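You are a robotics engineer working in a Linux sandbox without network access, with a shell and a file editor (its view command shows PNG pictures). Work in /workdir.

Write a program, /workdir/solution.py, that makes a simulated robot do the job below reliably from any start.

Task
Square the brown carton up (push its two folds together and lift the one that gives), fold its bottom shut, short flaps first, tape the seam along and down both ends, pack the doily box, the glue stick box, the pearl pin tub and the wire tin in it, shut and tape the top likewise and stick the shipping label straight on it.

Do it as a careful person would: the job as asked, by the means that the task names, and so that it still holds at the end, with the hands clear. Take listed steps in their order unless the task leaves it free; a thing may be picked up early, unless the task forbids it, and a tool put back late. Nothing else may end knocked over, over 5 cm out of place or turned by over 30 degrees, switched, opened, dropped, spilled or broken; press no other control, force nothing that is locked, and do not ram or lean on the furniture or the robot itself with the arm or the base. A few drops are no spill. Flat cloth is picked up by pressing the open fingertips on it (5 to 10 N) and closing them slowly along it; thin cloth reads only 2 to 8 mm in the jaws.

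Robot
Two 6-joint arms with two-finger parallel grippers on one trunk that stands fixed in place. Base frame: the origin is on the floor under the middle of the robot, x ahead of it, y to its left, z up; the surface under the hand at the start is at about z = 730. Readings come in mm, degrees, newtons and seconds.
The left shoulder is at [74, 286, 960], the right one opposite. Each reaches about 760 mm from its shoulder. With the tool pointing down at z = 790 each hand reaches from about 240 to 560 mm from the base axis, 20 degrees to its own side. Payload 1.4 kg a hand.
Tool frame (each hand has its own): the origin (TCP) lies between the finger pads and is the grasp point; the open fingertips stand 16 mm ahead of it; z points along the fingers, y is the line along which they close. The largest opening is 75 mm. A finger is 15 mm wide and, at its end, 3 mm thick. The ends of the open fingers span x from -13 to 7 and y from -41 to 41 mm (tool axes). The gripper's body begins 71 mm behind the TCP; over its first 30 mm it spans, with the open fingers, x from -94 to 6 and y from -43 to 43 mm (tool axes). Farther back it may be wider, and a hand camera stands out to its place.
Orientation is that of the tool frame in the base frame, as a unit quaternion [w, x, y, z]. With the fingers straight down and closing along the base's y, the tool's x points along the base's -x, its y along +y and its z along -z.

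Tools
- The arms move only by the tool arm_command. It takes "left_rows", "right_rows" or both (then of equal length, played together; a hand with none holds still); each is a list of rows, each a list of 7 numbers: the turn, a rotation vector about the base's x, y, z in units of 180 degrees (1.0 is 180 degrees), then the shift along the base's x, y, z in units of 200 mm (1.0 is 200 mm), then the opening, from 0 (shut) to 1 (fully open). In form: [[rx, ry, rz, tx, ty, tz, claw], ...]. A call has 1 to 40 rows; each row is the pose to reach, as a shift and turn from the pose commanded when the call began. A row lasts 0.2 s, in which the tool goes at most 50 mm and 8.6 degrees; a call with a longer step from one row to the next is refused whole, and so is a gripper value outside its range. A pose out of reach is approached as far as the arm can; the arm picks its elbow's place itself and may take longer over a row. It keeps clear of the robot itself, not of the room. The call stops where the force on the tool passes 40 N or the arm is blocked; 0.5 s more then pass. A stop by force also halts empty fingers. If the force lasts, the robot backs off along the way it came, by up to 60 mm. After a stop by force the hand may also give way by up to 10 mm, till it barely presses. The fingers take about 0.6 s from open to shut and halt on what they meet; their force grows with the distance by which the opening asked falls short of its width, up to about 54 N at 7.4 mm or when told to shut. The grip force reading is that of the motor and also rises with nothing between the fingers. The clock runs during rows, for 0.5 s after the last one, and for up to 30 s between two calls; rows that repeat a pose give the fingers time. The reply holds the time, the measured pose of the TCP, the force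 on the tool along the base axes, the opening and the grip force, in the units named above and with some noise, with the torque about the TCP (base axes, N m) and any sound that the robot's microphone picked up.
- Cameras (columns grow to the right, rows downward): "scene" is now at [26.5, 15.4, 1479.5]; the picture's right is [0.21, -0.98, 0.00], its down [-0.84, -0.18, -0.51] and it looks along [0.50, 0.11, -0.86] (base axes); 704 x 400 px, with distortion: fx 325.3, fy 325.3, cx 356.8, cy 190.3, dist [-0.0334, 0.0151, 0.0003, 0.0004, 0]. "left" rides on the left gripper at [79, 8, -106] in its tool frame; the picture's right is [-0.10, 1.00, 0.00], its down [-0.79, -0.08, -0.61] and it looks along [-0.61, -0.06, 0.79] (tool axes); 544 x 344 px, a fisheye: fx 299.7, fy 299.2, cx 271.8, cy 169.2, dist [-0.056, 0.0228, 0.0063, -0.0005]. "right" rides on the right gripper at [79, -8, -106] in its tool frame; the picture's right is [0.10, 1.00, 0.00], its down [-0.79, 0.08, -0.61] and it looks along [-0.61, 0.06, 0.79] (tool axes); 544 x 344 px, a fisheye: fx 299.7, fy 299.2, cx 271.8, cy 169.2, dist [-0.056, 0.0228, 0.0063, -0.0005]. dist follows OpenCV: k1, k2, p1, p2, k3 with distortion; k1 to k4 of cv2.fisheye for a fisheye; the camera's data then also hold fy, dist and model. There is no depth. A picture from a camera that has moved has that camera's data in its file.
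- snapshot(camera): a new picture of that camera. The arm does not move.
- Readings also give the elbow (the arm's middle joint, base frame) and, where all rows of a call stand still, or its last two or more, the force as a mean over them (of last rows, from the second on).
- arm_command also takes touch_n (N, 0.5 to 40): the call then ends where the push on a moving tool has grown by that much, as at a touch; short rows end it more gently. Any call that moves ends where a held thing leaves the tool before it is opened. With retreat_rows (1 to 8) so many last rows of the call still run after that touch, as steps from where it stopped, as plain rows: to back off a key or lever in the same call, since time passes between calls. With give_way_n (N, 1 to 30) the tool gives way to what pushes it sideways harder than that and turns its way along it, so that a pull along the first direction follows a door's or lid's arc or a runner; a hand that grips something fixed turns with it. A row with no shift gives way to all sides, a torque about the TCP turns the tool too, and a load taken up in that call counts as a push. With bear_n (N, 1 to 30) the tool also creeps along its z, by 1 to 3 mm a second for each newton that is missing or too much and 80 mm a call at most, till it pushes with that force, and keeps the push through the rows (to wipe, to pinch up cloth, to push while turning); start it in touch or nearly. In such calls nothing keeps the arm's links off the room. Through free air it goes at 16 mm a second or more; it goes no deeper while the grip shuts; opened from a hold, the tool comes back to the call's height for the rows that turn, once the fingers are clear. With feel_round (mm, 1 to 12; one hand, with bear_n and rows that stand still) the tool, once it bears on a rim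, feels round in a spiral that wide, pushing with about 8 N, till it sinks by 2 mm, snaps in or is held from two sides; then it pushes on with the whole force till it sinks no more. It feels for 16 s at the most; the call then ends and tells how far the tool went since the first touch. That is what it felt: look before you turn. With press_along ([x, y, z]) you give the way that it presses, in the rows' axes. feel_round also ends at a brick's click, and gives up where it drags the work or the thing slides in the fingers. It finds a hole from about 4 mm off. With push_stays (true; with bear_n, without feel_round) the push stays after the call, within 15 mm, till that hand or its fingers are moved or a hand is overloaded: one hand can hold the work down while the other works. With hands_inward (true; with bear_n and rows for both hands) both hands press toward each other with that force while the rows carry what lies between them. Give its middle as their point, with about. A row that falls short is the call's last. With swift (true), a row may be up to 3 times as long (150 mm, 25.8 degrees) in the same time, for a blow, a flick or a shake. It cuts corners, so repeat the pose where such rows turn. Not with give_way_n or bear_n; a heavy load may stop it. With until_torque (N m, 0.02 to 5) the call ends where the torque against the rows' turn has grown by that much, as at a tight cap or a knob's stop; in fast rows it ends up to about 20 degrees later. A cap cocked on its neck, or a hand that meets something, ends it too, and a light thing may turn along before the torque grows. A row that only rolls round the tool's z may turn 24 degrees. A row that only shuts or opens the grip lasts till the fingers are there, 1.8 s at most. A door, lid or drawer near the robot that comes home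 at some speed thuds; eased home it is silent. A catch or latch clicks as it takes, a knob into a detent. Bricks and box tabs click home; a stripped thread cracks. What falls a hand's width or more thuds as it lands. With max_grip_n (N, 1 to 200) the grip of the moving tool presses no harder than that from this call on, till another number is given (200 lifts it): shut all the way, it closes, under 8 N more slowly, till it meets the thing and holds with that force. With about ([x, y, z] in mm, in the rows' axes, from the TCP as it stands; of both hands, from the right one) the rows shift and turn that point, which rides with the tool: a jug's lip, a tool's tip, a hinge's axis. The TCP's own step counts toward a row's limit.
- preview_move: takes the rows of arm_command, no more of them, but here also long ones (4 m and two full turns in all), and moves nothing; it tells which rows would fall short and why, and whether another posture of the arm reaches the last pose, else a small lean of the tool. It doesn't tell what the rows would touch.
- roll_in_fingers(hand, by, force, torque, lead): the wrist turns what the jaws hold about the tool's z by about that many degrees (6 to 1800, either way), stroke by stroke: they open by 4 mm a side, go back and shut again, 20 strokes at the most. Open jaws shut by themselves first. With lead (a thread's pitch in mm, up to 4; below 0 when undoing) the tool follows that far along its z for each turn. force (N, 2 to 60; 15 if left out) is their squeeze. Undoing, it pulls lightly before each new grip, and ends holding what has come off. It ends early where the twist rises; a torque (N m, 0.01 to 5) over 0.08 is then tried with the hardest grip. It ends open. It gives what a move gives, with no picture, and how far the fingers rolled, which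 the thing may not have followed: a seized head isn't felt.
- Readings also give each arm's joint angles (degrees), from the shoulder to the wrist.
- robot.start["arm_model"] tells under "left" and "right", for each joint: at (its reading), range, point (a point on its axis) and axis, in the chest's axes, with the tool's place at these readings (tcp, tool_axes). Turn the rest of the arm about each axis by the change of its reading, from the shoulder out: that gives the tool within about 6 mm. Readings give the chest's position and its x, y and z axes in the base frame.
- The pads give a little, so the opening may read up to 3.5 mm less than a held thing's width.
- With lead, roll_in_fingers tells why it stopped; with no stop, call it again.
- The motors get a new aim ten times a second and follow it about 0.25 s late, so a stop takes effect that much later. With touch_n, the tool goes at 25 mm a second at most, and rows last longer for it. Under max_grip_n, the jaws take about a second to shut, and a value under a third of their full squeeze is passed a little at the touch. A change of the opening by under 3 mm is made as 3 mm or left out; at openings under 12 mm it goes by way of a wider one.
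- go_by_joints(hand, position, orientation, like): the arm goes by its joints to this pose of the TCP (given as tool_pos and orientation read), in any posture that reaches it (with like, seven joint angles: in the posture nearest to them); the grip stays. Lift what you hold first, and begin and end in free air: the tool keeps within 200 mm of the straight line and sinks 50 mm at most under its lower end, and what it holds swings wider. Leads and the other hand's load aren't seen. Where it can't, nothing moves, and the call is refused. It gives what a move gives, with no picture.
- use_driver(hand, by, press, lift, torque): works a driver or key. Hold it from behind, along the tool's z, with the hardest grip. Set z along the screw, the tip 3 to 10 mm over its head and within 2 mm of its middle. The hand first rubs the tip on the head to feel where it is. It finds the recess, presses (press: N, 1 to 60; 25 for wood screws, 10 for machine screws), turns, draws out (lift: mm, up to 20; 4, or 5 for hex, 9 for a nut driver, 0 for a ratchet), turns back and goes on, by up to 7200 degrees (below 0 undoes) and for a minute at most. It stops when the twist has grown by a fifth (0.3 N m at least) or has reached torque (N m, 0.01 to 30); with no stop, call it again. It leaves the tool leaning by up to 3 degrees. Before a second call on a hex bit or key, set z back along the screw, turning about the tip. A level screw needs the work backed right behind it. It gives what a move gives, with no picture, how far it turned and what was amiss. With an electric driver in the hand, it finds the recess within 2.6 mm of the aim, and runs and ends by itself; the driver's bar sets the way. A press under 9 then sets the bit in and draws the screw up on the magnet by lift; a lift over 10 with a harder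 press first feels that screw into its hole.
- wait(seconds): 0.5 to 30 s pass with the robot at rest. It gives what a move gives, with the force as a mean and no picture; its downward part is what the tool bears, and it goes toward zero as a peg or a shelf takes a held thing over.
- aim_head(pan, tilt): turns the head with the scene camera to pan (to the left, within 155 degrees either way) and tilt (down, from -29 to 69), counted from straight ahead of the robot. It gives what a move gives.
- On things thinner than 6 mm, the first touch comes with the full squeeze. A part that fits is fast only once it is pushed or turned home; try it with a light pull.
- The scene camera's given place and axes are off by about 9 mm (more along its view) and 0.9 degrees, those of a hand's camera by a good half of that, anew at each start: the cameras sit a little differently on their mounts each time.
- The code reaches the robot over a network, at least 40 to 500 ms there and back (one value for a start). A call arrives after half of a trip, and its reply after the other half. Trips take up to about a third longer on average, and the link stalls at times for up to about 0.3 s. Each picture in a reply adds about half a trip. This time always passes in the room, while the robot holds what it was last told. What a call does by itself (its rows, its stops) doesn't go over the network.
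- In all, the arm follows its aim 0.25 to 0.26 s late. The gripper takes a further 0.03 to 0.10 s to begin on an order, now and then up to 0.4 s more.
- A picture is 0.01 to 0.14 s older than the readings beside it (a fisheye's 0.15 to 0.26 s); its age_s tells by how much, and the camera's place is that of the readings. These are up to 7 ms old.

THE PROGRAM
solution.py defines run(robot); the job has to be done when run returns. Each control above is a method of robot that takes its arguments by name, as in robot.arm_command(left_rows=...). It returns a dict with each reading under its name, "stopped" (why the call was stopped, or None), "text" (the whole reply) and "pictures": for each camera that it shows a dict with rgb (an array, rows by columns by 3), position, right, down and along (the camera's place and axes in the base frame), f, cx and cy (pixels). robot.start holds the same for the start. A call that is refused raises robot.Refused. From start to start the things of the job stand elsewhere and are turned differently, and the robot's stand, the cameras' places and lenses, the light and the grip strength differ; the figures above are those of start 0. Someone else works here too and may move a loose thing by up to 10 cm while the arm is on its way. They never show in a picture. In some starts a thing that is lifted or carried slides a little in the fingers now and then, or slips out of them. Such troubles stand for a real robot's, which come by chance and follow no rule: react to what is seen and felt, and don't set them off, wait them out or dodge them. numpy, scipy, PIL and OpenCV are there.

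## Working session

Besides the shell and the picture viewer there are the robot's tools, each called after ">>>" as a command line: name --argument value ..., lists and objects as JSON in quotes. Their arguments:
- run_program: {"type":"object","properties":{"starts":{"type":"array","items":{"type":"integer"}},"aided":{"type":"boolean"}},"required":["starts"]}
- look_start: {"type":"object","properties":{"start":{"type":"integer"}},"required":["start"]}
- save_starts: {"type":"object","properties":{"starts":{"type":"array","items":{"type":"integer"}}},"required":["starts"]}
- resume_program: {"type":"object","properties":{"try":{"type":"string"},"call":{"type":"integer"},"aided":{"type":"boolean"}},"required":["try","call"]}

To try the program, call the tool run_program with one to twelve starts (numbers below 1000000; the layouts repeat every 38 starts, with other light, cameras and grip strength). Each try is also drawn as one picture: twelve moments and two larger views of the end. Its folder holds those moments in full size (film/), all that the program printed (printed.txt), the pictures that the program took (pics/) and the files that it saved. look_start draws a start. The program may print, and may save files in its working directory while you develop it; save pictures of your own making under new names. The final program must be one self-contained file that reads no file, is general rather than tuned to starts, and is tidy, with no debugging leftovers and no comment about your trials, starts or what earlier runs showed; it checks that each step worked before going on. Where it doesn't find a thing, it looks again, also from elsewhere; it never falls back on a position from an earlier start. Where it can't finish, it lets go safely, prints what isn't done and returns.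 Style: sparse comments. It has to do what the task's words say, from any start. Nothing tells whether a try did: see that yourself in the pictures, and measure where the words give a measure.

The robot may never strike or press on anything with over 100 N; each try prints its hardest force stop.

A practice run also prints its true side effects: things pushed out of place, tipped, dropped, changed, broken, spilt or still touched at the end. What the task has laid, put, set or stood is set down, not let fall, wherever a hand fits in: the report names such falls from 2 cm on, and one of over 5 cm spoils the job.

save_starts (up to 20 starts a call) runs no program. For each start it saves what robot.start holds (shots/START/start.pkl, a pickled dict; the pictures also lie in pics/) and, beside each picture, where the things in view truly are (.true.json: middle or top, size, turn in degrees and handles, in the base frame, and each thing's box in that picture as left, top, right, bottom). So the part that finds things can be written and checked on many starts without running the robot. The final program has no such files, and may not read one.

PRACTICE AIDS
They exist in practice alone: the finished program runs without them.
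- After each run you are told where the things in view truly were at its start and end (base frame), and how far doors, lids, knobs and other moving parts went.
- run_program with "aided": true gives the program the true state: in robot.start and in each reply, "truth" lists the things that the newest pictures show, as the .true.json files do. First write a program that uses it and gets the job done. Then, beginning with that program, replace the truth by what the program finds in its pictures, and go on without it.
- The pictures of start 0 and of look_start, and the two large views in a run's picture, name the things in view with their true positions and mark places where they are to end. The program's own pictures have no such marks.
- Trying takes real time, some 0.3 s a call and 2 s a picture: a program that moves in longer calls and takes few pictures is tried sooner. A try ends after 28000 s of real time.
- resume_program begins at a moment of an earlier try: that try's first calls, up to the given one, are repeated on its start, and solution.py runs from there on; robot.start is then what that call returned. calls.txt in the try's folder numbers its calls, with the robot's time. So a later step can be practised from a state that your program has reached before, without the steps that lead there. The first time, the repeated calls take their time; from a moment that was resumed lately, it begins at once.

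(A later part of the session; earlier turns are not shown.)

>>> run_program --starts '[4006,4012,4013,4014,4015,4016,4017,4018,4019,4020,4021,4022]' --aided true

```text
start 4006: the program ran to its end; ended at 1038 s after 610 calls; force stops 0; side effects: none; picture: runs/128_start4006/film.png
truly, at the start (base frame, mm): brown carton middle [391.0, -15.0, 732.0], turned -64.0 degrees; doily box middle [280.0, 210.0, 746.0], turned -43.0 degrees; brown carton inside top [355.0, -33.0, 803.0], turned -64.0 degrees; glue stick box middle [380.0, 414.0, 741.0], turned -90.0 degrees; pearl pin tub middle [664.0, -210.0, 747.0], turned 4.0 degrees; wire tin middle [773.0, -369.0, 743.0], turned 49.0 degrees; shipping label middle [484.0, 299.0, 805.0], turned -97.0 degrees; brown carton left wall middle [378.0, 12.0, 738.0], turned to 2.0 degrees (shut 90.0, open 0.0); brown carton left bottom flap middle [308.0, -22.0, 738.0], turned to 0.0 degrees (shut 90.0, open 0.0); brown carton left top flap middle [447.0, 46.0, 738.0], turned to 0.0 degrees (shut 90.0, open 0.0); teal tape gun middle [507.0, -414.0, 759.0], turned 17.0 degrees; brown carton front bottom flap middle [318.0, -51.0, 732.0], turned to 0.0 degrees (shut 90.0, open 0.0); brown carton front top flap middle [464.0, 21.0, 732.0], turned to 0.0 degrees (shut 90.0, open 0.0); label feeder middle [510.0, 295.0, 767.0], turned -97.0 degrees; brown carton right bottom flap middle [396.0, -202.0, 734.0], turned to -0.0 degrees (shut 90.0, open 0.0); brown carton back wall middle [453.0, -141.0, 741.0], turned to 178.0 degrees (shut 90.0, open 0.0)
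truly, at the end (base frame, mm): brown carton middle [471.0, -8.0, 777.0], turned -55.0 degrees; shipping label middle [392.0, -61.0, 826.0], turned -146.0 degrees; doily ruffle middle [285.0, 574.0, 769.0], turned 31.0 degrees; doily ruffle middle [202.0, 558.0, 769.0], turned -16.0 degrees; ribbon bow middle [390.0, 595.0, 762.0], turned 101.0 degrees; doily ruffle middle [268.0, 659.0, 769.0], turned -110.0 degrees; doily ruffle middle [186.0, 643.0, 769.0], turned -157.0 degrees; pick board middle [277.0, 617.0, 743.0], turned -79.0 degrees; doily ruffle middle [351.0, 675.0, 769.0], turned -63.0 degrees; label feeder middle [510.0, 295.0, 767.0], turned -97.0 degrees; teal tape gun middle [508.0, -416.0, 759.0], turned 16.0 degrees; brown carton back wall middle [358.0, -96.0, 777.0], turned to 92.7 degrees (shut 90.0, open 0.0); brown carton right top flap middle [452.0, -107.0, 819.0], turned to 89.9 degrees (shut 90.0, open 0.0); brown carton back top flap middle [387.0, -76.0, 823.0], turned to 90.1 degrees (shut 90.0, open 0.0); brown carton right wall middle [473.0, -135.0, 777.0], turned to 87.3 degrees (shut 90.0, open 0.0); brown carton left wall middle [356.0, 31.0, 777.0], turned to 87.3 degrees (shut 90.0, open 0.0)
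truly, parts that move: brown carton left wall turns from 90 (shut) to 0 (open) degrees: 2 at the start, 2 to 135 on the way, 87.3 at the end; brown carton left bottom flap turns from 90 (shut) to 0 (open) degrees: 0 at the start, -5 to 100.6 on the way, 89.7 at the end; brown carton left top flap turns from 90 (shut) to 0 (open) degrees: 0 at the start, -5.4 to 97.3 on the way, 89.9 at the end; brown carton front bottom flap turns from 90 (shut) to 0 (open) degrees: 0 at the start, -0.3 to 90.4 on the way, 90 at the end; brown carton front top flap turns from 90 (shut) to 0 (open) degrees: 0 at the start, -3.1 to 90.4 on the way, 90.2 at the end; brown carton right bottom flap turns from 90 (shut) to 0 (open) degrees: -0 at the start, -0 to 159.1 on the way, 89.7 at the end; brown carton back wall turns from 90 (shut) to 0 (open) degrees: 178 at the start, 45 to 178 on the way, 92.7 at the end; brown carton back top flap turns from 90 (shut) to 0 (open) degrees: 0 at the start, -1.3 to 90.4 on the way, 90.1 at the end
!! #168 Upset the pearl pin tub has moved confirm:130<take:56
@312 taped [1.0, 1.0, 1.0] 0.3s
!! #367 Upset the carton has moved expect:206<<lambda>:235
@558 taped [1.0, 1.0, 1.0] 0.3s
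  ~ label -2.662994384765625 1.0017890120036934
== done call 610 t1038 c[471, -8, 777] y-55 t90 bbf=90 btf=90 fbf=90 ftf=90 lbf=90 ltf=90 lw=87 rbf=90 rtf=90 | doily -11,-6,23 y10 t0 | glue -19,52,18 y10 t0 | pearl 10,5,56 y-52 t0 | wire -51,-7,52 y80 t0 | shipping -5,-23,96 y89 t0

start 4012: the program ran to its end; ended at 997 s after 563 calls; force stops 0; side effects: none; picture: runs/128_start4012/film.png
truly, at the start (base frame, mm): brown carton middle [304.0, -62.0, 732.0], turned -79.0 degrees; doily box middle [412.0, 103.0, 746.0], turned -50.0 degrees; brown carton inside top [265.0, -69.0, 803.0], turned -79.0 degrees; glue stick box middle [332.0, 221.0, 741.0], turned 30.0 degrees; pearl pin tub middle [600.0, -338.0, 747.0], turned -80.0 degrees; wire tin middle [537.0, -290.0, 743.0], turned 132.0 degrees; shipping label middle [479.0, 273.0, 805.0], turned -90.0 degrees; doily ruffle middle [214.0, 504.0, 769.0], turned 31.0 degrees; ribbon bow middle [320.0, 524.0, 762.0], turned 101.0 degrees; doily ruffle middle [132.0, 488.0, 769.0], turned -16.0 degrees; doily ruffle middle [280.0, 604.0, 769.0], turned -63.0 degrees; doily ruffle middle [198.0, 588.0, 769.0], turned -110.0 degrees; pick board middle [206.0, 546.0, 743.0], turned -79.0 degrees; doily ruffle middle [115.0, 572.0, 769.0], turned -157.0 degrees; teal tape gun middle [436.0, -485.0, 759.0], turned 21.0 degrees; brown carton right bottom flap middle [260.0, -243.0, 734.0], turned to -0.0 degrees (shut 90.0, open 0.0)
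truly, at the end (base frame, mm): brown carton middle [473.0, -2.0, 777.0], turned -52.0 degrees; shipping label middle [399.0, -54.0, 826.0], turned -144.0 degrees; doily ruffle middle [214.0, 504.0, 769.0], turned 31.0 degrees; ribbon bow middle [320.0, 524.0, 762.0], turned 101.0 degrees; doily ruffle middle [132.0, 488.0, 769.0], turned -16.0 degrees; doily ruffle middle [280.0, 604.0, 769.0], turned -63.0 degrees; doily ruffle middle [198.0, 588.0, 769.0], turned -110.0 degrees; pick board middle [206.0, 546.0, 743.0], turned -79.0 degrees; teal tape gun middle [436.0, -485.0, 759.0], turned 21.0 degrees; label feeder middle [505.0, 273.0, 767.0], turned -90.0 degrees; brown carton back wall middle [365.0, -97.0, 777.0], turned to 92.7 degrees (shut 90.0, open 0.0); brown carton back top flap middle [393.0, -74.0, 823.0], turned to 90.1 degrees (shut 90.0, open 0.0); brown carton right top flap middle [459.0, -102.0, 819.0], turned to 90.2 degrees (shut 90.0, open 0.0); brown carton right wall middle [482.0, -129.0, 777.0], turned to 87.3 degrees (shut 90.0, open 0.0); brown carton left wall middle [356.0, 30.0, 777.0], turned to 87.3 degrees (shut 90.0, open 0.0)
truly, parts that move: brown carton right bottom flap turns from 90 (shut) to 0 (open) degrees: -0 at the start, -0 to 159.7 on the way, 89.7 at the end; brown carton left top flap turns from 90 (shut) to 0 (open) degrees: 0 at the start, -5.5 to 95.9 on the way, 89.8 at the end; brown carton left wall turns from 90 (shut) to 0 (open) degrees: 2 at the start, 2 to 135 on the way, 87.3 at the end; brown carton front top flap turns from 90 (shut) to 0 (open) degrees: 0 at the start, -1.4 to 90.3 on the way, 90.2 at the end; brown carton left bottom flap turns from 90 (shut) to 0 (open) degrees: 0 at the start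, -5.5 to 95.9 on the way, 89.7 at the end; brown carton front bottom flap turns from 90 (shut) to 0 (open) degrees: 0 at the start, 0 to 90.4 on the way, 90 at the end; brown carton back top flap turns from 90 (shut) to 0 (open) degrees: 0 at the start, -1.8 to 90.3 on the way, 90.1 at the end; brown carton back bottom flap turns from 90 (shut) to 0 (open) degrees: 0 at the start, -1.4 to 90.3 on the way, 90 at the end
!! #72 Upset the doily box has moved confirm:130<take:56
  #88 take:71<relocate:138  L [510.9 103.6 789. ] F[ 2.8 -0.7 -1.1] o23.0  stopped in row 3 (left hand): the held thing left the tool; the commanded pose is now the measured one 
!! #88 Upset stopped in row 3 (left hand): the held thing left the tool; the commanded pose is now the measured one take:71<relocate:138
  #214 take_gun:94<park:168  R [ 398.4 -520.6  825.5] F[ 0.9 -1.1 -1.1] o0.0  stopped in row 5 (right hand): the held thing left the tool; the commanded pose is now the measured one 
!! #214 Upset stopped in row 5 (right hand): the held thing left the tool; the commanded pose is now the measured one take_gun:94<park:168
@297 taped [1.0, 1.0, 1.0] 0.3s
@511 taped [1.0, 1.0, 1.0] 0.3s
  ~ label -3.9182586669921875 0.9912280701754386
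== done call 563 t997 c[473, -2, 777] y-52 t90 bbf=90 btf=90 fbf=90 ftf=90 lbf=90 ltf=90 lw=87 rbf=90 rtf=90 | doily -18,-4,23 y7 t0 | glue 3,58,18 y8 t0 | pearl 6,4,56 y80 t0 | wire -50,-4,52 y78 t0 | shipping -8,-19,96 y88 t0

start 4013: the program ran to its end; ended at 1108 s after 532 calls; force stops 0; side effects: none; picture: runs/128_start4013/film.png
truly, at the start (base frame, mm): brown carton middle [404.0, -105.0, 732.0], turned -61.0 degrees; doily box middle [442.0, 174.0, 746.0], turned 41.0 degrees; brown carton inside top [370.0, -124.0, 803.0], turned -61.0 degrees; glue stick box middle [270.0, 258.0, 741.0], turned 13.0 degrees; pearl pin tub middle [640.0, -212.0, 747.0], turned -69.0 degrees; wire tin middle [676.0, -320.0, 743.0], turned 153.0 degrees; shipping label middle [546.0, 273.0, 805.0], turned -73.0 degrees; brown carton left bottom flap middle [322.0, -117.0, 738.0], turned to 0.0 degrees (shut 90.0, open 0.0); brown carton front bottom flap middle [333.0, -145.0, 732.0], turned to 0.0 degrees (shut 90.0, open 0.0); brown carton left wall middle [390.0, -79.0, 738.0], turned to 2.0 degrees (shut 90.0, open 0.0); brown carton back bottom flap middle [401.0, -267.0, 741.0], turned to 0.0 degrees (shut 90.0, open 0.0); brown carton left top flap middle [457.0, -41.0, 738.0], turned to 0.0 degrees (shut 90.0, open 0.0); brown carton back wall middle [473.0, -227.0, 741.0], turned to 178.0 degrees (shut 90.0, open 0.0); brown carton front top flap middle [475.0, -65.0, 732.0], turned to 0.0 degrees (shut 90.0, open 0.0); brown carton back top flap middle [544.0, -188.0, 741.0], turned to 0.0 degrees (shut 90.0, open 0.0); label feeder middle [571.0, 281.0, 767.0], turned -73.0 degrees
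truly, at the end (base frame, mm): brown carton middle [475.0, -13.0, 777.0], turned -52.0 degrees; glue stick box middle [445.0, -18.0, 748.0], turned -51.0 degrees; shipping label middle [400.0, -67.0, 825.0], turned -141.0 degrees; doily ruffle middle [249.0, 539.0, 769.0], turned 31.0 degrees; doily ruffle middle [167.0, 523.0, 769.0], turned -16.0 degrees; ribbon bow middle [355.0, 559.0, 762.0], turned 101.0 degrees; doily ruffle middle [233.0, 623.0, 769.0], turned -110.0 degrees; pick board middle [241.0, 581.0, 743.0], turned -79.0 degrees; doily ruffle middle [316.0, 639.0, 769.0], turned -63.0 degrees; doily ruffle middle [151.0, 607.0, 769.0], turned -157.0 degrees; teal tape gun middle [463.0, -455.0, 759.0], turned 19.0 degrees; label feeder middle [571.0, 281.0, 767.0], turned -73.0 degrees; brown carton back wall middle [366.0, -106.0, 777.0], turned to 92.7 degrees (shut 90.0, open 0.0); brown carton back top flap middle [394.0, -84.0, 823.0], turned to 90.1 degrees (shut 90.0, open 0.0); brown carton right top flap middle [460.0, -112.0, 819.0], turned to 90.1 degrees (shut 90.0, open 0.0); brown carton right wall middle [483.0, -139.0, 777.0], turned to 87.3 degrees (shut 90.0, open 0.0)
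truly, parts that move: brown carton left bottom flap turns from 90 (shut) to 0 (open) degrees: 0 at the start, -5.1 to 96.1 on the way, 89.7 at the end; brown carton front bottom flap turns from 90 (shut) to 0 (open) degrees: 0 at the start, 0 to 90.4 on the way, 90 at the end; brown carton left wall turns from 90 (shut) to 0 (open) degrees: 2 at the start, 2 to 135 on the way, 87.3 at the end; brown carton back bottom flap turns from 90 (shut) to 0 (open) degrees: 0 at the start, -1.4 to 90.3 on the way, 90 at the end; brown carton left top flap turns from 90 (shut) to 0 (open) degrees: 0 at the start, -5.5 to 95.2 on the way, 89.8 at the end; brown carton back wall turns from 90 (shut) to 0 (open) degrees: 178 at the start, 45 to 178 on the way, 92.7 at the end; brown carton front top flap turns from 90 (shut) to 0 (open) degrees: 0 at the start, -1.4 to 90.4 on the way, 90.1 at the end; brown carton back top flap turns from 90 (shut) to 0 (open) degrees: 0 at the start, -1.2 to 90.4 on the way, 90.1 at the end
@265 taped [1.0, 1.0, 1.0] 0.2s
@480 taped [1.0, 1.0, 1.0] 0.3s
  ~ label 0.0 1.0136772853185596
== done call 532 t1107 c[475, -13, 777] y-52 t90 bbf=90 btf=90 fbf=90 ftf=90 lbf=90 ltf=90 lw=87 rbf=90 rtf=90 | doily -16,-2,23 y6 t0 | glue -18,45,18 y1 t0 | pearl 5,6,56 y19 t0 | wire -51,-2,52 y-63 t0 | shipping -7,-21,95 y-89 t0

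start 4014: the program ran to its end; ended at 993 s after 566 calls; force stops 0; side effects: none; picture: runs/128_start4014/film.png
truly, at the start (base frame, mm): brown carton middle [342.0, -72.0, 732.0], turned -60.0 degrees; doily box middle [477.0, 101.0, 746.0], turned -173.0 degrees; brown carton inside top [308.0, -92.0, 803.0], turned -60.0 degrees; glue stick box middle [312.0, 208.0, 741.0], turned 116.0 degrees; pearl pin tub middle [567.0, -272.0, 747.0], turned -71.0 degrees; wire tin middle [630.0, -340.0, 743.0], turned -62.0 degrees; shipping label middle [488.0, 291.0, 805.0], turned -117.0 degrees; doily ruffle middle [214.0, 504.0, 769.0], turned 31.0 degrees; ribbon bow middle [320.0, 524.0, 762.0], turned 101.0 degrees; doily ruffle middle [132.0, 488.0, 769.0], turned -16.0 degrees; doily ruffle middle [280.0, 604.0, 769.0], turned -63.0 degrees; doily ruffle middle [198.0, 588.0, 769.0], turned -110.0 degrees; pick board middle [206.0, 546.0, 743.0], turned -79.0 degrees; doily ruffle middle [115.0, 572.0, 769.0], turned -157.0 degrees; teal tape gun middle [444.0, -456.0, 759.0], turned 17.0 degrees; brown carton right bottom flap middle [359.0, -258.0, 734.0], turned to -0.0 degrees (shut 90.0, open 0.0)
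truly, at the end (base frame, mm): shipping label middle [403.0, -58.0, 825.0], turned -141.0 degrees; doily ruffle middle [214.0, 504.0, 769.0], turned 31.0 degrees; ribbon bow middle [320.0, 524.0, 762.0], turned 101.0 degrees; doily ruffle middle [132.0, 488.0, 769.0], turned -16.0 degrees; doily ruffle middle [198.0, 588.0, 769.0], turned -110.0 degrees; doily ruffle middle [280.0, 604.0, 769.0], turned -63.0 degrees; pick board middle [206.0, 546.0, 743.0], turned -79.0 degrees; teal tape gun middle [442.0, -456.0, 759.0], turned 16.0 degrees; label feeder middle [511.0, 280.0, 767.0], turned -117.0 degrees; brown carton back wall middle [369.0, -99.0, 777.0], turned to 92.7 degrees (shut 90.0, open 0.0); brown carton back top flap middle [396.0, -76.0, 823.0], turned to 90.1 degrees (shut 90.0, open 0.0); brown carton right top flap middle [464.0, -101.0, 819.0], turned to 89.8 degrees (shut 90.0, open 0.0); brown carton right wall middle [488.0, -127.0, 777.0], turned to 87.3 degrees (shut 90.0, open 0.0)
truly, parts that move: brown carton right bottom flap turns from 90 (shut) to 0 (open) degrees: -0 at the start, -0 to 161 on the way, 89.7 at the end; brown carton left top flap turns from 90 (shut) to 0 (open) degrees: 0 at the start, -5.3 to 96 on the way, 89.8 at the end; brown carton left wall turns from 90 (shut) to 0 (open) degrees: 2 at the start, 2 to 135 on the way, 87.3 at the end; brown carton front top flap turns from 90 (shut) to 0 (open) degrees: 0 at the start, -1.3 to 90.3 on the way, 90.2 at the end; brown carton left bottom flap turns from 90 (shut) to 0 (open) degrees: 0 at the start, -5.2 to 98 on the way, 89.7 at the end; brown carton front bottom flap turns from 90 (shut) to 0 (open) degrees: 0 at the start, -0.5 to 90.4 on the way, 90 at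 the end; brown carton back top flap turns from 90 (shut) to 0 (open) degrees: 0 at the start, -1.2 to 90.3 on the way, 90.1 at the end; brown carton back wall turns from 90 (shut) to 0 (open) degrees: 178 at the start, 45 to 178 on the way, 92.7 at the end
@271 taped [1.0, 1.0, 1.0] 0.3s
  #433 take_gun:94<tape_seam:189  R [ 459.7 -523.6  840.7] F[-0.4  1.5 -0.6] o0.0  stopped in row 5 (right hand): the held thing left the tool; the commanded pose is now the measured one 
!! #433 Upset stopped in row 5 (right hand): the held thing left the tool; the commanded pose is now the measured one take_gun:94<tape_seam:189
@514 taped [1.0, 1.0, 1.0] 0.3s
  ~ label -3.012786865234375 0.984302862419206
== done call 566 t993 c[474, -1, 777] y-49 t90 bbf=90 btf=90 fbf=90 ftf=90 lbf=90 ltf=90 lw=87 rbf=90 rtf=90 | doily -21,-10,23 y3 t0 | glue -19,48,18 y4 t0 | pearl 6,-3,56 y21 t0 | wire -54,-6,52 y82 t0 | shipping -7,-19,95 y88 t0

start 4015: the program ran to its end; ended at 1014 s after 558 calls; force stops 0; side effects: none; picture: runs/128_start4015/film.png
truly, at the start (base frame, mm): brown carton middle [410.0, -97.0, 732.0], turned -79.0 degrees; doily box middle [505.0, 123.0, 746.0], turned 43.0 degrees; brown carton inside top [371.0, -105.0, 803.0], turned -79.0 degrees; glue stick box middle [398.0, 264.0, 741.0], turned -5.0 degrees; pearl pin tub middle [648.0, -321.0, 747.0], turned -146.0 degrees; wire tin middle [765.0, -383.0, 743.0], turned 48.0 degrees; shipping label middle [585.0, 237.0, 805.0], turned -90.0 degrees; doily ruffle middle [320.0, 468.0, 769.0], turned 31.0 degrees; doily ruffle middle [304.0, 553.0, 769.0], turned -110.0 degrees; doily ruffle middle [386.0, 569.0, 769.0], turned -63.0 degrees; ribbon bow middle [426.0, 489.0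, 762.0], turned 101.0 degrees; doily ruffle middle [238.0, 452.0, 769.0], turned -16.0 degrees; pick board middle [312.0, 510.0, 743.0], turned -79.0 degrees; doily ruffle middle [221.0, 537.0, 769.0], turned -157.0 degrees; teal tape gun middle [542.0, -521.0, 759.0], turned 21.0 degrees; brown carton right bottom flap middle [366.0, -279.0, 734.0], turned to -0.0 degrees (shut 90.0, open 0.0)
truly, at the end (base frame, mm): brown carton middle [478.0, -15.0, 777.0], turned -52.0 degrees; doily box middle [399.0, -51.0, 753.0], turned 131.0 degrees; glue stick box middle [448.0, -23.0, 748.0], turned -51.0 degrees; shipping label middle [406.0, -72.0, 825.0], turned -146.0 degrees; doily ruffle middle [238.0, 452.0, 769.0], turned -16.0 degrees; doily ruffle middle [320.0, 468.0, 769.0], turned 31.0 degrees; doily ruffle middle [221.0, 537.0, 769.0], turned -157.0 degrees; doily ruffle middle [304.0, 553.0, 769.0], turned -110.0 degrees; ribbon bow middle [426.0, 489.0, 762.0], turned 101.0 degrees; pick board middle [312.0, 510.0, 743.0], turned -79.0 degrees; doily ruffle middle [386.0, 569.0, 769.0], turned -63.0 degrees; teal tape gun middle [543.0, -522.0, 759.0], turned 21.0 degrees; brown carton back wall middle [368.0, -108.0, 777.0], turned to 92.7 degrees (shut 90.0, open 0.0); brown carton back top flap middle [397.0, -86.0, 823.0], turned to 90.1 degrees (shut 90.0, open 0.0); brown carton right top flap middle [462.0, -115.0, 819.0], turned to 89.8 degrees (shut 90.0, open 0.0); brown carton right wall middle [485.0, -142.0, 777.0], turned to 87.3 degrees (shut 90.0, open 0.0)
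truly, parts that move: brown carton right bottom flap turns from 90 (shut) to 0 (open) degrees: -0 at the start, -0 to 162.1 on the way, 89.7 at the end; brown carton back bottom flap turns from 90 (shut) to 0 (open) degrees: 0 at the start, -1.3 to 90.3 on the way, 90 at the end; brown carton left wall turns from 90 (shut) to 0 (open) degrees: 2 at the start, 2 to 135 on the way, 87.3 at the end; brown carton left top flap turns from 90 (shut) to 0 (open) degrees: 0 at the start, -5.4 to 95.7 on the way, 89.8 at the end; brown carton left bottom flap turns from 90 (shut) to 0 (open) degrees: 0 at the start, -5.1 to 96.5 on the way, 89.7 at the end; brown carton front top flap turns from 90 (shut) to 0 (open) degrees: 0 at the start, -2.6 to 90.3 on the way, 90.2 at the end; brown carton front bottom flap turns from 90 (shut) to 0 (open) degrees: 0 at the start, 0 to 90.5 on the way, 90 at the end; brown carton back wall turns from 90 (shut) to 0 (open) degrees: 178 at the start, 45 to 178 on the way, 92.7 at the end
!! #72 Upset the doily box has moved confirm:130<take:56
@293 taped [1.0, 1.0, 1.0] 0.3s
@508 taped [1.0, 1.0, 1.0] 0.3s
  ~ label -2.9356689453125 1.0121191135734071
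== done call 558 t1014 c[478, -15, 777] y-52 t90 bbf=90 btf=90 fbf=90 ftf=90 lbf=90 ltf=90 lw=87 rbf=90 rtf=90 | doily -24,-13,23 y3 t3 | glue -16,43,18 y1 t0 | pearl 13,5,54 y-45 t3 | wire -44,-3,53 y-26 t3 | shipping -3,-20,95 y86 t0

start 4016: the program ran to its end; ended at 1115 s after 574 calls; force stops 0; side effects: none; picture: runs/128_start4016/film.png
truly, at the start (base frame, mm): brown carton middle [389.0, 5.0, 732.0], turned -64.0 degrees; doily box middle [395.0, 240.0, 746.0], turned -17.0 degrees; brown carton inside top [353.0, -13.0, 803.0], turned -64.0 degrees; glue stick box middle [474.0, 403.0, 741.0], turned -164.0 degrees; pearl pin tub middle [652.0, -204.0, 747.0], turned 102.0 degrees; wire tin middle [779.0, -335.0, 743.0], turned 157.0 degrees; shipping label middle [593.0, 317.0, 805.0], turned -88.0 degrees; brown carton left top flap middle [445.0, 66.0, 738.0], turned to 0.0 degrees (shut 90.0, open 0.0); brown carton left wall middle [375.0, 32.0, 738.0], turned to 2.0 degrees (shut 90.0, open 0.0); brown carton front top flap middle [462.0, 40.0, 732.0], turned to 0.0 degrees (shut 90.0, open 0.0); brown carton left bottom flap middle [306.0, -2.0, 738.0], turned to 0.0 degrees (shut 90.0, open 0.0); teal tape gun middle [513.0, -411.0, 759.0], turned 22.0 degrees; brown carton front bottom flap middle [316.0, -31.0, 732.0], turned to 0.0 degrees (shut 90.0, open 0.0); label feeder middle [619.0, 318.0, 767.0], turned -88.0 degrees; brown carton back top flap middle [523.0, -85.0, 741.0], turned to 0.0 degrees (shut 90.0, open 0.0); brown carton back wall middle [450.0, -121.0, 741.0], turned to 178.0 degrees (shut 90.0, open 0.0)
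truly, at the end (base frame, mm): brown carton middle [480.0, -24.0, 777.0], turned -54.0 degrees; glue stick box middle [447.0, -26.0, 748.0], turned 128.0 degrees; shipping label middle [400.0, -77.0, 825.0], turned -145.0 degrees; doily ruffle middle [285.0, 574.0, 769.0], turned 31.0 degrees; doily ruffle middle [202.0, 558.0, 769.0], turned -16.0 degrees; ribbon bow middle [390.0, 595.0, 762.0], turned 101.0 degrees; doily ruffle middle [268.0, 659.0, 769.0], turned -110.0 degrees; pick board middle [277.0, 617.0, 743.0], turned -79.0 degrees; doily ruffle middle [186.0, 643.0, 769.0], turned -157.0 degrees; doily ruffle middle [351.0, 675.0, 769.0], turned -63.0 degrees; teal tape gun middle [513.0, -411.0, 759.0], turned 23.0 degrees; brown carton back wall middle [368.0, -113.0, 777.0], turned to 92.7 degrees (shut 90.0, open 0.0); brown carton back top flap middle [397.0, -92.0, 823.0], turned to 90.1 degrees (shut 90.0, open 0.0); brown carton right top flap middle [462.0, -123.0, 819.0], turned to 90.7 degrees (shut 90.0, open 0.0); label feeder middle [619.0, 318.0, 767.0], turned -88.0 degrees; brown carton right wall middle [484.0, -151.0, 777.0], turned to 87.3 degrees (shut 90.0, open 0.0)
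truly, parts that move: brown carton left top flap turns from 90 (shut) to 0 (open) degrees: 0 at the start, -4.6 to 96.3 on the way, 89.9 at the end; brown carton left wall turns from 90 (shut) to 0 (open) degrees: 2 at the start, 2 to 135 on the way, 87.3 at the end; brown carton front top flap turns from 90 (shut) to 0 (open) degrees: 0 at the start, -3 to 90.4 on the way, 90.2 at the end; brown carton left bottom flap turns from 90 (shut) to 0 (open) degrees: 0 at the start, -4.7 to 97.8 on the way, 89.7 at the end; brown carton front bottom flap turns from 90 (shut) to 0 (open) degrees: 0 at the start, 0 to 90.4 on the way, 90 at the end; brown carton back top flap turns from 90 (shut) to 0 (open) degrees: 0 at the start, -1.5 to 90.4 on the way, 90.1 at the end; brown carton back wall turns from 90 (shut) to 0 (open) degrees: 178 at the start, 45 to 178 on the way, 92.7 at the end; brown carton right bottom flap turns from 90 (shut) to 0 (open) degrees: -0 at the start, -0 to 159.4 on the way, 89.7 at the end
@254 taped [0.8, 1.0, 1.0] 0.3s
  #451 HEARD thud lay_gun:134<park_gun:183
  #451 lay_gun:134<park_gun:183  R [ 517.  -462.4  832.4] F[ 1.  -0.7 -0.1] o0.0  stopped in row 7 (right hand): the held thing left the tool; the commanded pose is now the measured one 
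!! #451 Upset stopped in row 7 (right hand): the held thing left the tool; the commanded pose is now the measured one lay_gun:134<park_gun:183
@522 taped [1.0, 1.0, 1.0] 0.4s
  ~ label -1.6365814208984375 0.9913434903047091
== done call 574 t1115 c[480, -24, 777] y-54 t90 bbf=90 btf=90 fbf=90 ftf=90 lbf=90 ltf=90 lw=87 rbf=90 rtf=91 | doily -14,-6,23 y8 t0 | glue -21,44,18 y2 t0 | pearl 7,3,56 y55 t0 | wire -66,-5,52 y15 t0 | shipping -8,-24,95 y89 t0

start 4017: the program ran to its end; ended at 1001 s after 568 calls; force stops 0; side effects: none; picture: runs/128_start4017/film.png
truly, at the start (base frame, mm): brown carton middle [370.0, -140.0, 732.0], turned -46.0 degrees; doily box middle [255.0, 150.0, 746.0], turned 28.0 degrees; brown carton inside top [342.0, -167.0, 803.0], turned -46.0 degrees; glue stick box middle [290.0, 306.0, 741.0], turned -171.0 degrees; pearl pin tub middle [640.0, -212.0, 747.0], turned -69.0 degrees; wire tin middle [660.0, -338.0, 743.0], turned -41.0 degrees; shipping label middle [576.0, 304.0, 805.0], turned -101.0 degrees; brown carton left bottom flap middle [293.0, -172.0, 738.0], turned to 0.0 degrees (shut 90.0, open 0.0); brown carton front bottom flap middle [312.0, -196.0, 732.0], turned to 0.0 degrees (shut 90.0, open 0.0); brown carton left wall middle [349.0, -118.0, 738.0], turned to 2.0 degrees (shut 90.0, open 0.0); brown carton left top flap middle [404.0, -64.0, 738.0], turned to 0.0 degrees (shut 90.0, open 0.0); brown carton back bottom flap middle [409.0, -297.0, 741.0], turned to 0.0 degrees (shut 90.0, open 0.0); brown carton back wall middle [467.0, -240.0, 741.0], turned to 178.0 degrees (shut 90.0, open 0.0); brown carton front top flap middle [428.0, -83.0, 732.0], turned to 0.0 degrees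 (shut 90.0, open 0.0); brown carton back top flap middle [526.0, -183.0, 741.0], turned to 0.0 degrees (shut 90.0, open 0.0); teal tape gun middle [471.0, -450.0, 759.0], turned 21.0 degrees
truly, at the end (base frame, mm): brown carton middle [475.0, -15.0, 777.0], turned -54.0 degrees; shipping label middle [398.0, -65.0, 825.0], turned -143.0 degrees; doily ruffle middle [249.0, 539.0, 769.0], turned 31.0 degrees; doily ruffle middle [167.0, 523.0, 769.0], turned -16.0 degrees; ribbon bow middle [355.0, 559.0, 762.0], turned 101.0 degrees; doily ruffle middle [233.0, 623.0, 769.0], turned -110.0 degrees; pick board middle [241.0, 581.0, 743.0], turned -79.0 degrees; doily ruffle middle [316.0, 639.0, 769.0], turned -63.0 degrees; teal tape gun middle [466.0, -450.0, 759.0], turned 20.0 degrees; doily ruffle middle [151.0, 607.0, 769.0], turned -157.0 degrees; label feeder middle [602.0, 299.0, 767.0], turned -101.0 degrees; brown carton back wall middle [363.0, -105.0, 777.0], turned to 92.7 degrees (shut 90.0, open 0.0); brown carton back top flap middle [392.0, -84.0, 823.0], turned to 90.1 degrees (shut 90.0, open 0.0); brown carton right top flap middle [457.0, -114.0, 819.0], turned to 90.6 degrees (shut 90.0, open 0.0); brown carton right wall middle [479.0, -142.0, 777.0], turned to 87.3 degrees (shut 90.0, open 0.0)
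truly, parts that move: brown carton left bottom flap turns from 90 (shut) to 0 (open) degrees: 0 at the start, -5.4 to 97.4 on the way, 89.7 at the end; brown carton front bottom flap turns from 90 (shut) to 0 (open) degrees: 0 at the start, -0.1 to 90.5 on the way, 90 at the end; brown carton left wall turns from 90 (shut) to 0 (open) degrees: 2 at the start, 2 to 135 on the way, 87.3 at the end; brown carton left top flap turns from 90 (shut) to 0 (open) degrees: 0 at the start, -5.7 to 96.5 on the way, 89.8 at the end; brown carton back bottom flap turns from 90 (shut) to 0 (open) degrees: 0 at the start, -1.3 to 90.3 on the way, 90 at the end; brown carton back wall turns from 90 (shut) to 0 (open) degrees: 178 at the start, 45 to 178 on the way, 92.7 at the end; brown carton front top flap turns from 90 (shut) to 0 (open) degrees: 0 at the start, -1.3 to 90.4 on the way, 90.2 at the end; brown carton back top flap turns from 90 (shut) to 0 (open) degrees: 0 at the start, -0.7 to 90.4 on the way, 90.1 at the end
!! #85 Upset the carton's fold didn't rise square_up:176<square:129
!! #99 Upset the carton's fold didn't rise square_up:176<square:129
@299 taped [1.0, 1.0, 1.0] 0.3s
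@516 taped [1.0, 1.0, 1.0] 0.3s
  ~ label 0.0 0.9959025854108957
== done call 568 t1001 c[475, -15, 777] y-54 t90 bbf=90 btf=90 fbf=90 ftf=90 lbf=90 ltf=90 lw=87 rbf=90 rtf=91 | doily -15,-5,23 y8 t0 | glue -12,51,18 y8 t0 | pearl 7,2,56 y36 t0 | wire -50,-7,52 y-60 t0 | shipping -8,-20,95 y-89 t0

start 4018: the program ran to its end; ended at 1174 s after 604 calls; force stops 0; side effects: none; picture: runs/128_start4018/film.png
truly, at the start (base frame, mm): brown carton middle [342.0, -32.0, 732.0], turned -81.0 degrees; doily box middle [269.0, 211.0, 746.0], turned 115.0 degrees; brown carton inside top [303.0, -38.0, 803.0], turned -81.0 degrees; glue stick box middle [493.0, 204.0, 741.0], turned -40.0 degrees; pearl pin tub middle [698.0, -347.0, 747.0], turned -142.0 degrees; wire tin middle [560.0, -187.0, 743.0], turned 27.0 degrees; shipping label middle [562.0, 346.0, 805.0], turned -103.0 degrees; brown carton left top flap middle [413.0, 11.0, 738.0], turned to 0.0 degrees (shut 90.0, open 0.0); brown carton left wall middle [337.0, -2.0, 738.0], turned to 2.0 degrees (shut 90.0, open 0.0); brown carton left bottom flap middle [260.0, -15.0, 738.0], turned to 0.0 degrees (shut 90.0, open 0.0); brown carton front top flap middle [422.0, -19.0, 732.0], turned to 0.0 degrees (shut 90.0, open 0.0); teal tape gun middle [449.0, -402.0, 759.0], turned 19.0 degrees; brown carton front bottom flap middle [262.0, -45.0, 732.0], turned to 0.0 degrees (shut 90.0, open 0.0); label feeder middle [588.0, 340.0, 767.0], turned -103.0 degrees; brown carton right bottom flap middle [293.0, -212.0, 734.0], turned to -0.0 degrees (shut 90.0, open 0.0); brown carton back bottom flap middle [284.0, -183.0, 741.0], turned to 0.0 degrees (shut 90.0, open 0.0)
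truly, at the end (base frame, mm): brown carton middle [476.0, -10.0, 777.0], turned -54.0 degrees; shipping label middle [401.0, -59.0, 825.0], turned -144.0 degrees; doily ruffle middle [214.0, 574.0, 769.0], turned 31.0 degrees; ribbon bow middle [320.0, 595.0, 762.0], turned 101.0 degrees; doily ruffle middle [132.0, 558.0, 769.0], turned -16.0 degrees; teal tape gun middle [451.0, -401.0, 759.0], turned 19.0 degrees; doily ruffle middle [198.0, 659.0, 769.0], turned -110.0 degrees; pick board middle [206.0, 617.0, 743.0], turned -79.0 degrees; doily ruffle middle [280.0, 675.0, 769.0], turned -63.0 degrees; label feeder middle [588.0, 340.0, 767.0], turned -103.0 degrees; brown carton back wall middle [364.0, -99.0, 777.0], turned to 92.7 degrees (shut 90.0, open 0.0); brown carton back top flap middle [393.0, -78.0, 823.0], turned to 90.1 degrees (shut 90.0, open 0.0); brown carton right top flap middle [458.0, -109.0, 819.0], turned to 90.4 degrees (shut 90.0, open 0.0); brown carton right wall middle [480.0, -137.0, 777.0], turned to 87.3 degrees (shut 90.0, open 0.0); brown carton left wall middle [360.0, 28.0, 777.0], turned to 87.3 degrees (shut 90.0, open 0.0)
truly, parts that move: brown carton left top flap turns from 90 (shut) to 0 (open) degrees: 0 at the start, -5.5 to 97 on the way, 89.9 at the end; brown carton left wall turns from 90 (shut) to 0 (open) degrees: 2 at the start, 2 to 135 on the way, 87.3 at the end; brown carton left bottom flap turns from 90 (shut) to 0 (open) degrees: 0 at the start, -5 to 98.1 on the way, 89.7 at the end; brown carton front top flap turns from 90 (shut) to 0 (open) degrees: 0 at the start, -1.4 to 90.4 on the way, 90.2 at the end; brown carton front bottom flap turns from 90 (shut) to 0 (open) degrees: 0 at the start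, -0.3 to 90.4 on the way, 90 at the end; brown carton right bottom flap turns from 90 (shut) to 0 (open) degrees: -0 at the start, -0 to 159 on the way, 89.7 at the end; brown carton back bottom flap turns from 90 (shut) to 0 (open) degrees: 0 at the start, -1.2 to 90.3 on the way, 90 at the end; brown carton right wall turns from 90 (shut) to 0 (open) degrees: 2 at the start, 2 to 92.7 on the way, 87.3 at the end
@278 taped [1.0, 1.0, 1.0] 0.2s
!! #363 Upset the wire tin has moved confirm:130<take:56
  #465 take_gun:94<tape_seam:189  R [ 471.1 -464.   840.6] F[ 0.5 -0.3  0.6] o0.0  stopped in row 5 (right hand): the held thing left the tool; the commanded pose is now the measured one 
!! #465 Upset stopped in row 5 (right hand): the held thing left the tool; the commanded pose is now the measured one take_gun:94<tape_seam:189
@548 taped [1.0, 1.0, 1.0] 0.3s
  ~ label 0.0 1.001500461680517
== done call 604 t1174 c[476, -10, 777] y-54 t90 bbf=90 btf=90 fbf=90 ftf=90 lbf=90 ltf=90 lw=87 rbf=90 rtf=90 | doily -13,-3,23 y11 t0 | glue -6,55,18 y10 t0 | pearl 8,6,56 y8 t0 | wire -48,-6,52 y-10 t0 | shipping -8,-18,95 y-90 t0

start 4019: the program ran to its end; ended at 845 s after 452 calls; force stops 0; side effects: none; picture: runs/128_start4019/film.png
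truly, at the start (base frame, mm): brown carton middle [281.0, 27.0, 732.0], turned -70.0 degrees; doily box middle [400.0, 227.0, 746.0], turned 68.0 degrees; brown carton inside top [244.0, 14.0, 803.0], turned -70.0 degrees; glue stick box middle [227.0, 381.0, 741.0], turned 26.0 degrees; pearl pin tub middle [546.0, -166.0, 747.0], turned -32.0 degrees; wire tin middle [660.0, -282.0, 743.0], turned -63.0 degrees; shipping label middle [500.0, 349.0, 805.0], turned -70.0 degrees; brown carton left top flap middle [344.0, 82.0, 738.0], turned to 0.0 degrees (shut 90.0, open 0.0); brown carton front top flap middle [358.0, 55.0, 732.0], turned to 0.0 degrees (shut 90.0, open 0.0); brown carton left wall middle [271.0, 55.0, 738.0], turned to 2.0 degrees (shut 90.0, open 0.0); teal tape gun middle [406.0, -374.0, 759.0], turned 28.0 degrees; label feeder middle [524.0, 358.0, 767.0], turned -70.0 degrees; brown carton left bottom flap middle [198.0, 29.0, 738.0], turned to 0.0 degrees (shut 90.0, open 0.0); brown carton front bottom flap middle [205.0, -1.0, 732.0], turned to 0.0 degrees (shut 90.0, open 0.0); brown carton back top flap middle [405.0, -77.0, 741.0], turned to 0.0 degrees (shut 90.0, open 0.0); brown carton right bottom flap middle [266.0, -159.0, 734.0], turned to -0.0 degrees (shut 90.0, open 0.0)
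truly, at the end (base frame, mm): brown carton middle [409.0, 51.0, 777.0], turned -45.0 degrees; doily box middle [302.0, 288.0, 746.0], turned -153.0 degrees; brown carton inside top [359.0, 0.0, 738.0], turned -45.0 degrees; glue stick box middle [147.0, 353.0, 741.0], turned 26.0 degrees; pearl pin tub middle [317.0, -288.0, 747.0], turned 46.0 degrees; wire tin middle [395.0, -244.0, 743.0], turned 6.0 degrees; shipping label middle [500.0, 349.0, 805.0], turned -70.0 degrees; teal tape gun middle [434.0, -381.0, 759.0], turned 64.0 degrees; ribbon bow middle [284.0, 630.0, 762.0], turned 101.0 degrees; label feeder middle [524.0, 358.0, 767.0], turned -70.0 degrees; pick board middle [171.0, 652.0, 743.0], turned -79.0 degrees; brown carton left top flap middle [289.0, 69.0, 855.0], turned to 0.0 degrees (shut 90.0, open 0.0); brown carton front top flap middle [409.0, 51.0, 859.0], turned to 0.3 degrees (shut 90.0, open 0.0); brown carton left wall middle [289.0, 69.0, 777.0], turned to 87.3 degrees (shut 90.0, open 0.0); brown carton back top flap middle [313.0, -56.0, 859.0], turned to 0.1 degrees (shut 90.0, open 0.0); brown carton right top flap middle [434.0, -74.0, 855.0], turned to 0.0 degrees (shut 90.0, open 0.0)
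truly, parts that move: brown carton left top flap turns from 90 (shut) to 0 (open) degrees: 0 at the start, 0 to 0 on the way, 0 at the end; brown carton front top flap turns from 90 (shut) to 0 (open) degrees: 0 at the start, -1.4 to 4 on the way, 0.3 at the end; brown carton left wall turns from 90 (shut) to 0 (open) degrees: 2 at the start, 2 to 135 on the way, 87.3 at the end; brown carton left bottom flap turns from 90 (shut) to 0 (open) degrees: 0 at the start, -5 to 99.1 on the way, 89.8 at the end; brown carton front bottom flap turns from 90 (shut) to 0 (open) degrees: 0 at the start, -0.8 to 90.4 on the way, 90.2 at the end; brown carton back top flap turns from 90 (shut) to 0 (open) degrees: 0 at the start, -1 to 3.1 on the way, 0.1 at the end; brown carton right bottom flap turns from 90 (shut) to 0 (open) degrees: -0 at the start, -0 to 161.7 on the way, 89.8 at the end; brown carton back bottom flap turns from 90 (shut) to 0 (open) degrees: 0 at the start, -1.3 to 90.3 on the way, 90 at the end
  #186 take:71<relocate:138  L [234.6 394.5 773. ] F[-0.1 -0.3  0.5] o30.7  stopped in row 3 (left hand): the held thing left the tool; the commanded pose is now the measured one 
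!! #186 Upset stopped in row 3 (left hand): the held thing left the tool; the commanded pose is now the measured one take:71<relocate:138
!! #197 Upset the glue stick box has moved confirm:130<take:56
@371 taped [1.0, 1.0, 1.0] 0.3s
!! #452 Stuck the glue stick box can't be brought into the carton pack:240<attempt:15
STUCK in 7 packing the glue stick box c[409, 51, 777] y-45 t90 bbf=90 fbf=90 lbf=90 lw=87 rbf=90

start 4020: the program ran to its end; ended at 1055 s after 570 calls; force stops 0; side effects: none; picture: runs/128_start4020/film.png
truly, at the start (base frame, mm): brown carton middle [395.0, -155.0, 732.0], turned -84.0 degrees; doily box middle [451.0, 204.0, 746.0], turned 25.0 degrees; brown carton inside top [356.0, -159.0, 803.0], turned -84.0 degrees; glue stick box middle [444.0, 50.0, 741.0], turned 54.0 degrees; pearl pin tub middle [577.0, -211.0, 747.0], turned 112.0 degrees; wire tin middle [680.0, -352.0, 743.0], turned -2.0 degrees; shipping label middle [649.0, 278.0, 805.0], turned -116.0 degrees; doily ruffle middle [285.0, 504.0, 769.0], turned 31.0 degrees; ribbon bow middle [390.0, 524.0, 762.0], turned 101.0 degrees; doily ruffle middle [351.0, 604.0, 769.0], turned -63.0 degrees; doily ruffle middle [268.0, 588.0, 769.0], turned -110.0 degrees; doily ruffle middle [202.0, 488.0, 769.0], turned -16.0 degrees; pick board middle [277.0, 546.0, 743.0], turned -79.0 degrees; doily ruffle middle [186.0, 572.0, 769.0], turned -157.0 degrees; brown carton back bottom flap middle [330.0, -303.0, 741.0], turned to 0.0 degrees (shut 90.0, open 0.0); brown carton front bottom flap middle [314.0, -164.0, 732.0], turned to 0.0 degrees (shut 90.0, open 0.0)
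truly, at the end (base frame, mm): brown carton middle [480.0, -8.0, 777.0], turned -52.0 degrees; shipping label middle [410.0, -65.0, 826.0], turned -144.0 degrees; doily ruffle middle [285.0, 504.0, 769.0], turned 31.0 degrees; doily ruffle middle [202.0, 488.0, 769.0], turned -16.0 degrees; ribbon bow middle [390.0, 524.0, 762.0], turned 101.0 degrees; doily ruffle middle [268.0, 588.0, 769.0], turned -110.0 degrees; doily ruffle middle [186.0, 572.0, 769.0], turned -157.0 degrees; pick board middle [277.0, 546.0, 743.0], turned -79.0 degrees; doily ruffle middle [351.0, 604.0, 769.0], turned -63.0 degrees; teal tape gun middle [504.0, -486.0, 759.0], turned 21.0 degrees; brown carton back wall middle [370.0, -101.0, 777.0], turned to 92.7 degrees (shut 90.0, open 0.0); brown carton back top flap middle [399.0, -79.0, 823.0], turned to 90.1 degrees (shut 90.0, open 0.0); brown carton right top flap middle [464.0, -108.0, 819.0], turned to 89.8 degrees (shut 90.0, open 0.0); brown carton right wall middle [487.0, -135.0, 777.0], turned to 87.3 degrees (shut 90.0, open 0.0)
truly, parts that move: brown carton back bottom flap turns from 90 (shut) to 0 (open) degrees: 0 at the start, -1.8 to 90.3 on the way, 90 at the end; brown carton front bottom flap turns from 90 (shut) to 0 (open) degrees: 0 at the start, -0.2 to 90.4 on the way, 90 at the end; brown carton back wall turns from 90 (shut) to 0 (open) degrees: 178 at the start, 45 to 178 on the way, 92.7 at the end; brown carton left wall turns from 90 (shut) to 0 (open) degrees: 2 at the start, 2 to 135 on the way, 87.3 at the end; brown carton left top flap turns from 90 (shut) to 0 (open) degrees: 0 at the start, -5.2 to 98 on the way, 89.8 at the end; brown carton left bottom flap turns from 90 (shut) to 0 (open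) degrees: 0 at the start, -4.7 to 97.3 on the way, 89.7 at the end; brown carton front top flap turns from 90 (shut) to 0 (open) degrees: 0 at the start, -1.7 to 90.3 on the way, 90.1 at the end; brown carton back top flap turns from 90 (shut) to 0 (open) degrees: 0 at the start, -1.7 to 90.3 on the way, 90.1 at the end
!! #72 Upset the glue stick box has moved confirm:130<take:56
@280 taped [1.0, 1.0, 1.0] 0.3s
@518 taped [1.0, 1.0, 1.0] 0.3s
  ~ label -2.3859405517578125 0.9906509695290858
== done call 570 t1054 c[480, -8, 777] y-52 t90 bbf=90 btf=90 fbf=90 ftf=90 lbf=90 ltf=90 lw=87 rbf=90 rtf=90 | doily -15,-6,23 y8 t3 | glue -14,51,18 y7 t0 | pearl 11,2,55 y20 t3 | wire -44,-7,53 y-64 t3 | shipping -2,-19,96 y88 t0

start 4021: the program ran to its end; ended at 1137 s after 540 calls; force stops 0; side effects: none; picture: runs/128_start4021/film.png
truly, at the start (base frame, mm): brown carton middle [317.0, 5.0, 732.0], turned -68.0 degrees; doily box middle [319.0, 233.0, 746.0], turned -16.0 degrees; brown carton inside top [280.0, -10.0, 803.0], turned -68.0 degrees; glue stick box middle [342.0, 420.0, 741.0], turned -10.0 degrees; pearl pin tub middle [580.0, -155.0, 747.0], turned -61.0 degrees; wire tin middle [561.0, -241.0, 743.0], turned 132.0 degrees; shipping label middle [493.0, 332.0, 805.0], turned -81.0 degrees; brown carton left top flap middle [377.0, 62.0, 738.0], turned to 0.0 degrees (shut 90.0, open 0.0); brown carton left wall middle [306.0, 33.0, 738.0], turned to 2.0 degrees (shut 90.0, open 0.0); brown carton front top flap middle [392.0, 36.0, 732.0], turned to 0.0 degrees (shut 90.0, open 0.0); brown carton left bottom flap middle [234.0, 4.0, 738.0], turned to 0.0 degrees (shut 90.0, open 0.0); label feeder middle [519.0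, 336.0, 767.0], turned -81.0 degrees; teal tape gun middle [436.0, -415.0, 759.0], turned 21.0 degrees; brown carton front bottom flap middle [242.0, -26.0, 732.0], turned to 0.0 degrees (shut 90.0, open 0.0); brown carton back top flap middle [445.0, -94.0, 741.0], turned to 0.0 degrees (shut 90.0, open 0.0); brown carton back wall middle [370.0, -124.0, 741.0], turned to 178.0 degrees (shut 90.0, open 0.0)
truly, at the end (base frame, mm): brown carton middle [474.0, -10.0, 777.0], turned -53.0 degrees; brown carton inside top [416.0, -53.0, 738.0], turned -53.0 degrees; shipping label middle [399.0, -60.0, 825.0], turned -141.0 degrees; doily ruffle middle [214.0, 574.0, 769.0], turned 31.0 degrees; ribbon bow middle [320.0, 595.0, 762.0], turned 101.0 degrees; doily ruffle middle [132.0, 558.0, 769.0], turned -16.0 degrees; teal tape gun middle [436.0, -417.0, 759.0], turned 20.0 degrees; doily ruffle middle [198.0, 659.0, 769.0], turned -110.0 degrees; pick board middle [206.0, 617.0, 743.0], turned -79.0 degrees; doily ruffle middle [280.0, 675.0, 769.0], turned -63.0 degrees; label feeder middle [519.0, 336.0, 767.0], turned -81.0 degrees; brown carton back wall middle [363.0, -101.0, 777.0], turned to 92.7 degrees (shut 90.0, open 0.0); brown carton back top flap middle [391.0, -79.0, 823.0], turned to 90.1 degrees (shut 90.0, open 0.0); brown carton right top flap middle [457.0, -109.0, 818.0], turned to 91.3 degrees (shut 90.0, open 0.0); brown carton right wall middle [479.0, -137.0, 777.0], turned to 87.3 degrees (shut 90.0, open 0.0); brown carton left wall middle [357.0, 26.0, 777.0], turned to 87.3 degrees (shut 90.0, open 0.0)
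truly, parts that move: brown carton left top flap turns from 90 (shut) to 0 (open) degrees: 0 at the start, -5.8 to 97.8 on the way, 89.8 at the end; brown carton left wall turns from 90 (shut) to 0 (open) degrees: 2 at the start, 2 to 135 on the way, 87.3 at the end; brown carton front top flap turns from 90 (shut) to 0 (open) degrees: 0 at the start, -1.3 to 90.4 on the way, 90.2 at the end; brown carton left bottom flap turns from 90 (shut) to 0 (open) degrees: 0 at the start, -5.2 to 99.4 on the way, 89.7 at the end; brown carton front bottom flap turns from 90 (shut) to 0 (open) degrees: 0 at the start, -0.4 to 90.6 on the way, 90 at the end; brown carton back top flap turns from 90 (shut) to 0 (open) degrees: 0 at the start, -1.5 to 90.4 on the way, 90.1 at the end; brown carton back wall turns from 90 (shut) to 0 (open) degrees: 178 at the start, 45 to 178 on the way, 92.7 at the end; brown carton back bottom flap turns from 90 (shut) to 0 (open) degrees: 0 at the start, -1.4 to 90.4 on the way, 90 at the end
@272 taped [1.0, 1.0, 1.0] 0.3s
@486 taped [1.0, 1.0, 1.0] 0.3s
  ~ label 0.0 0.9787049861495845
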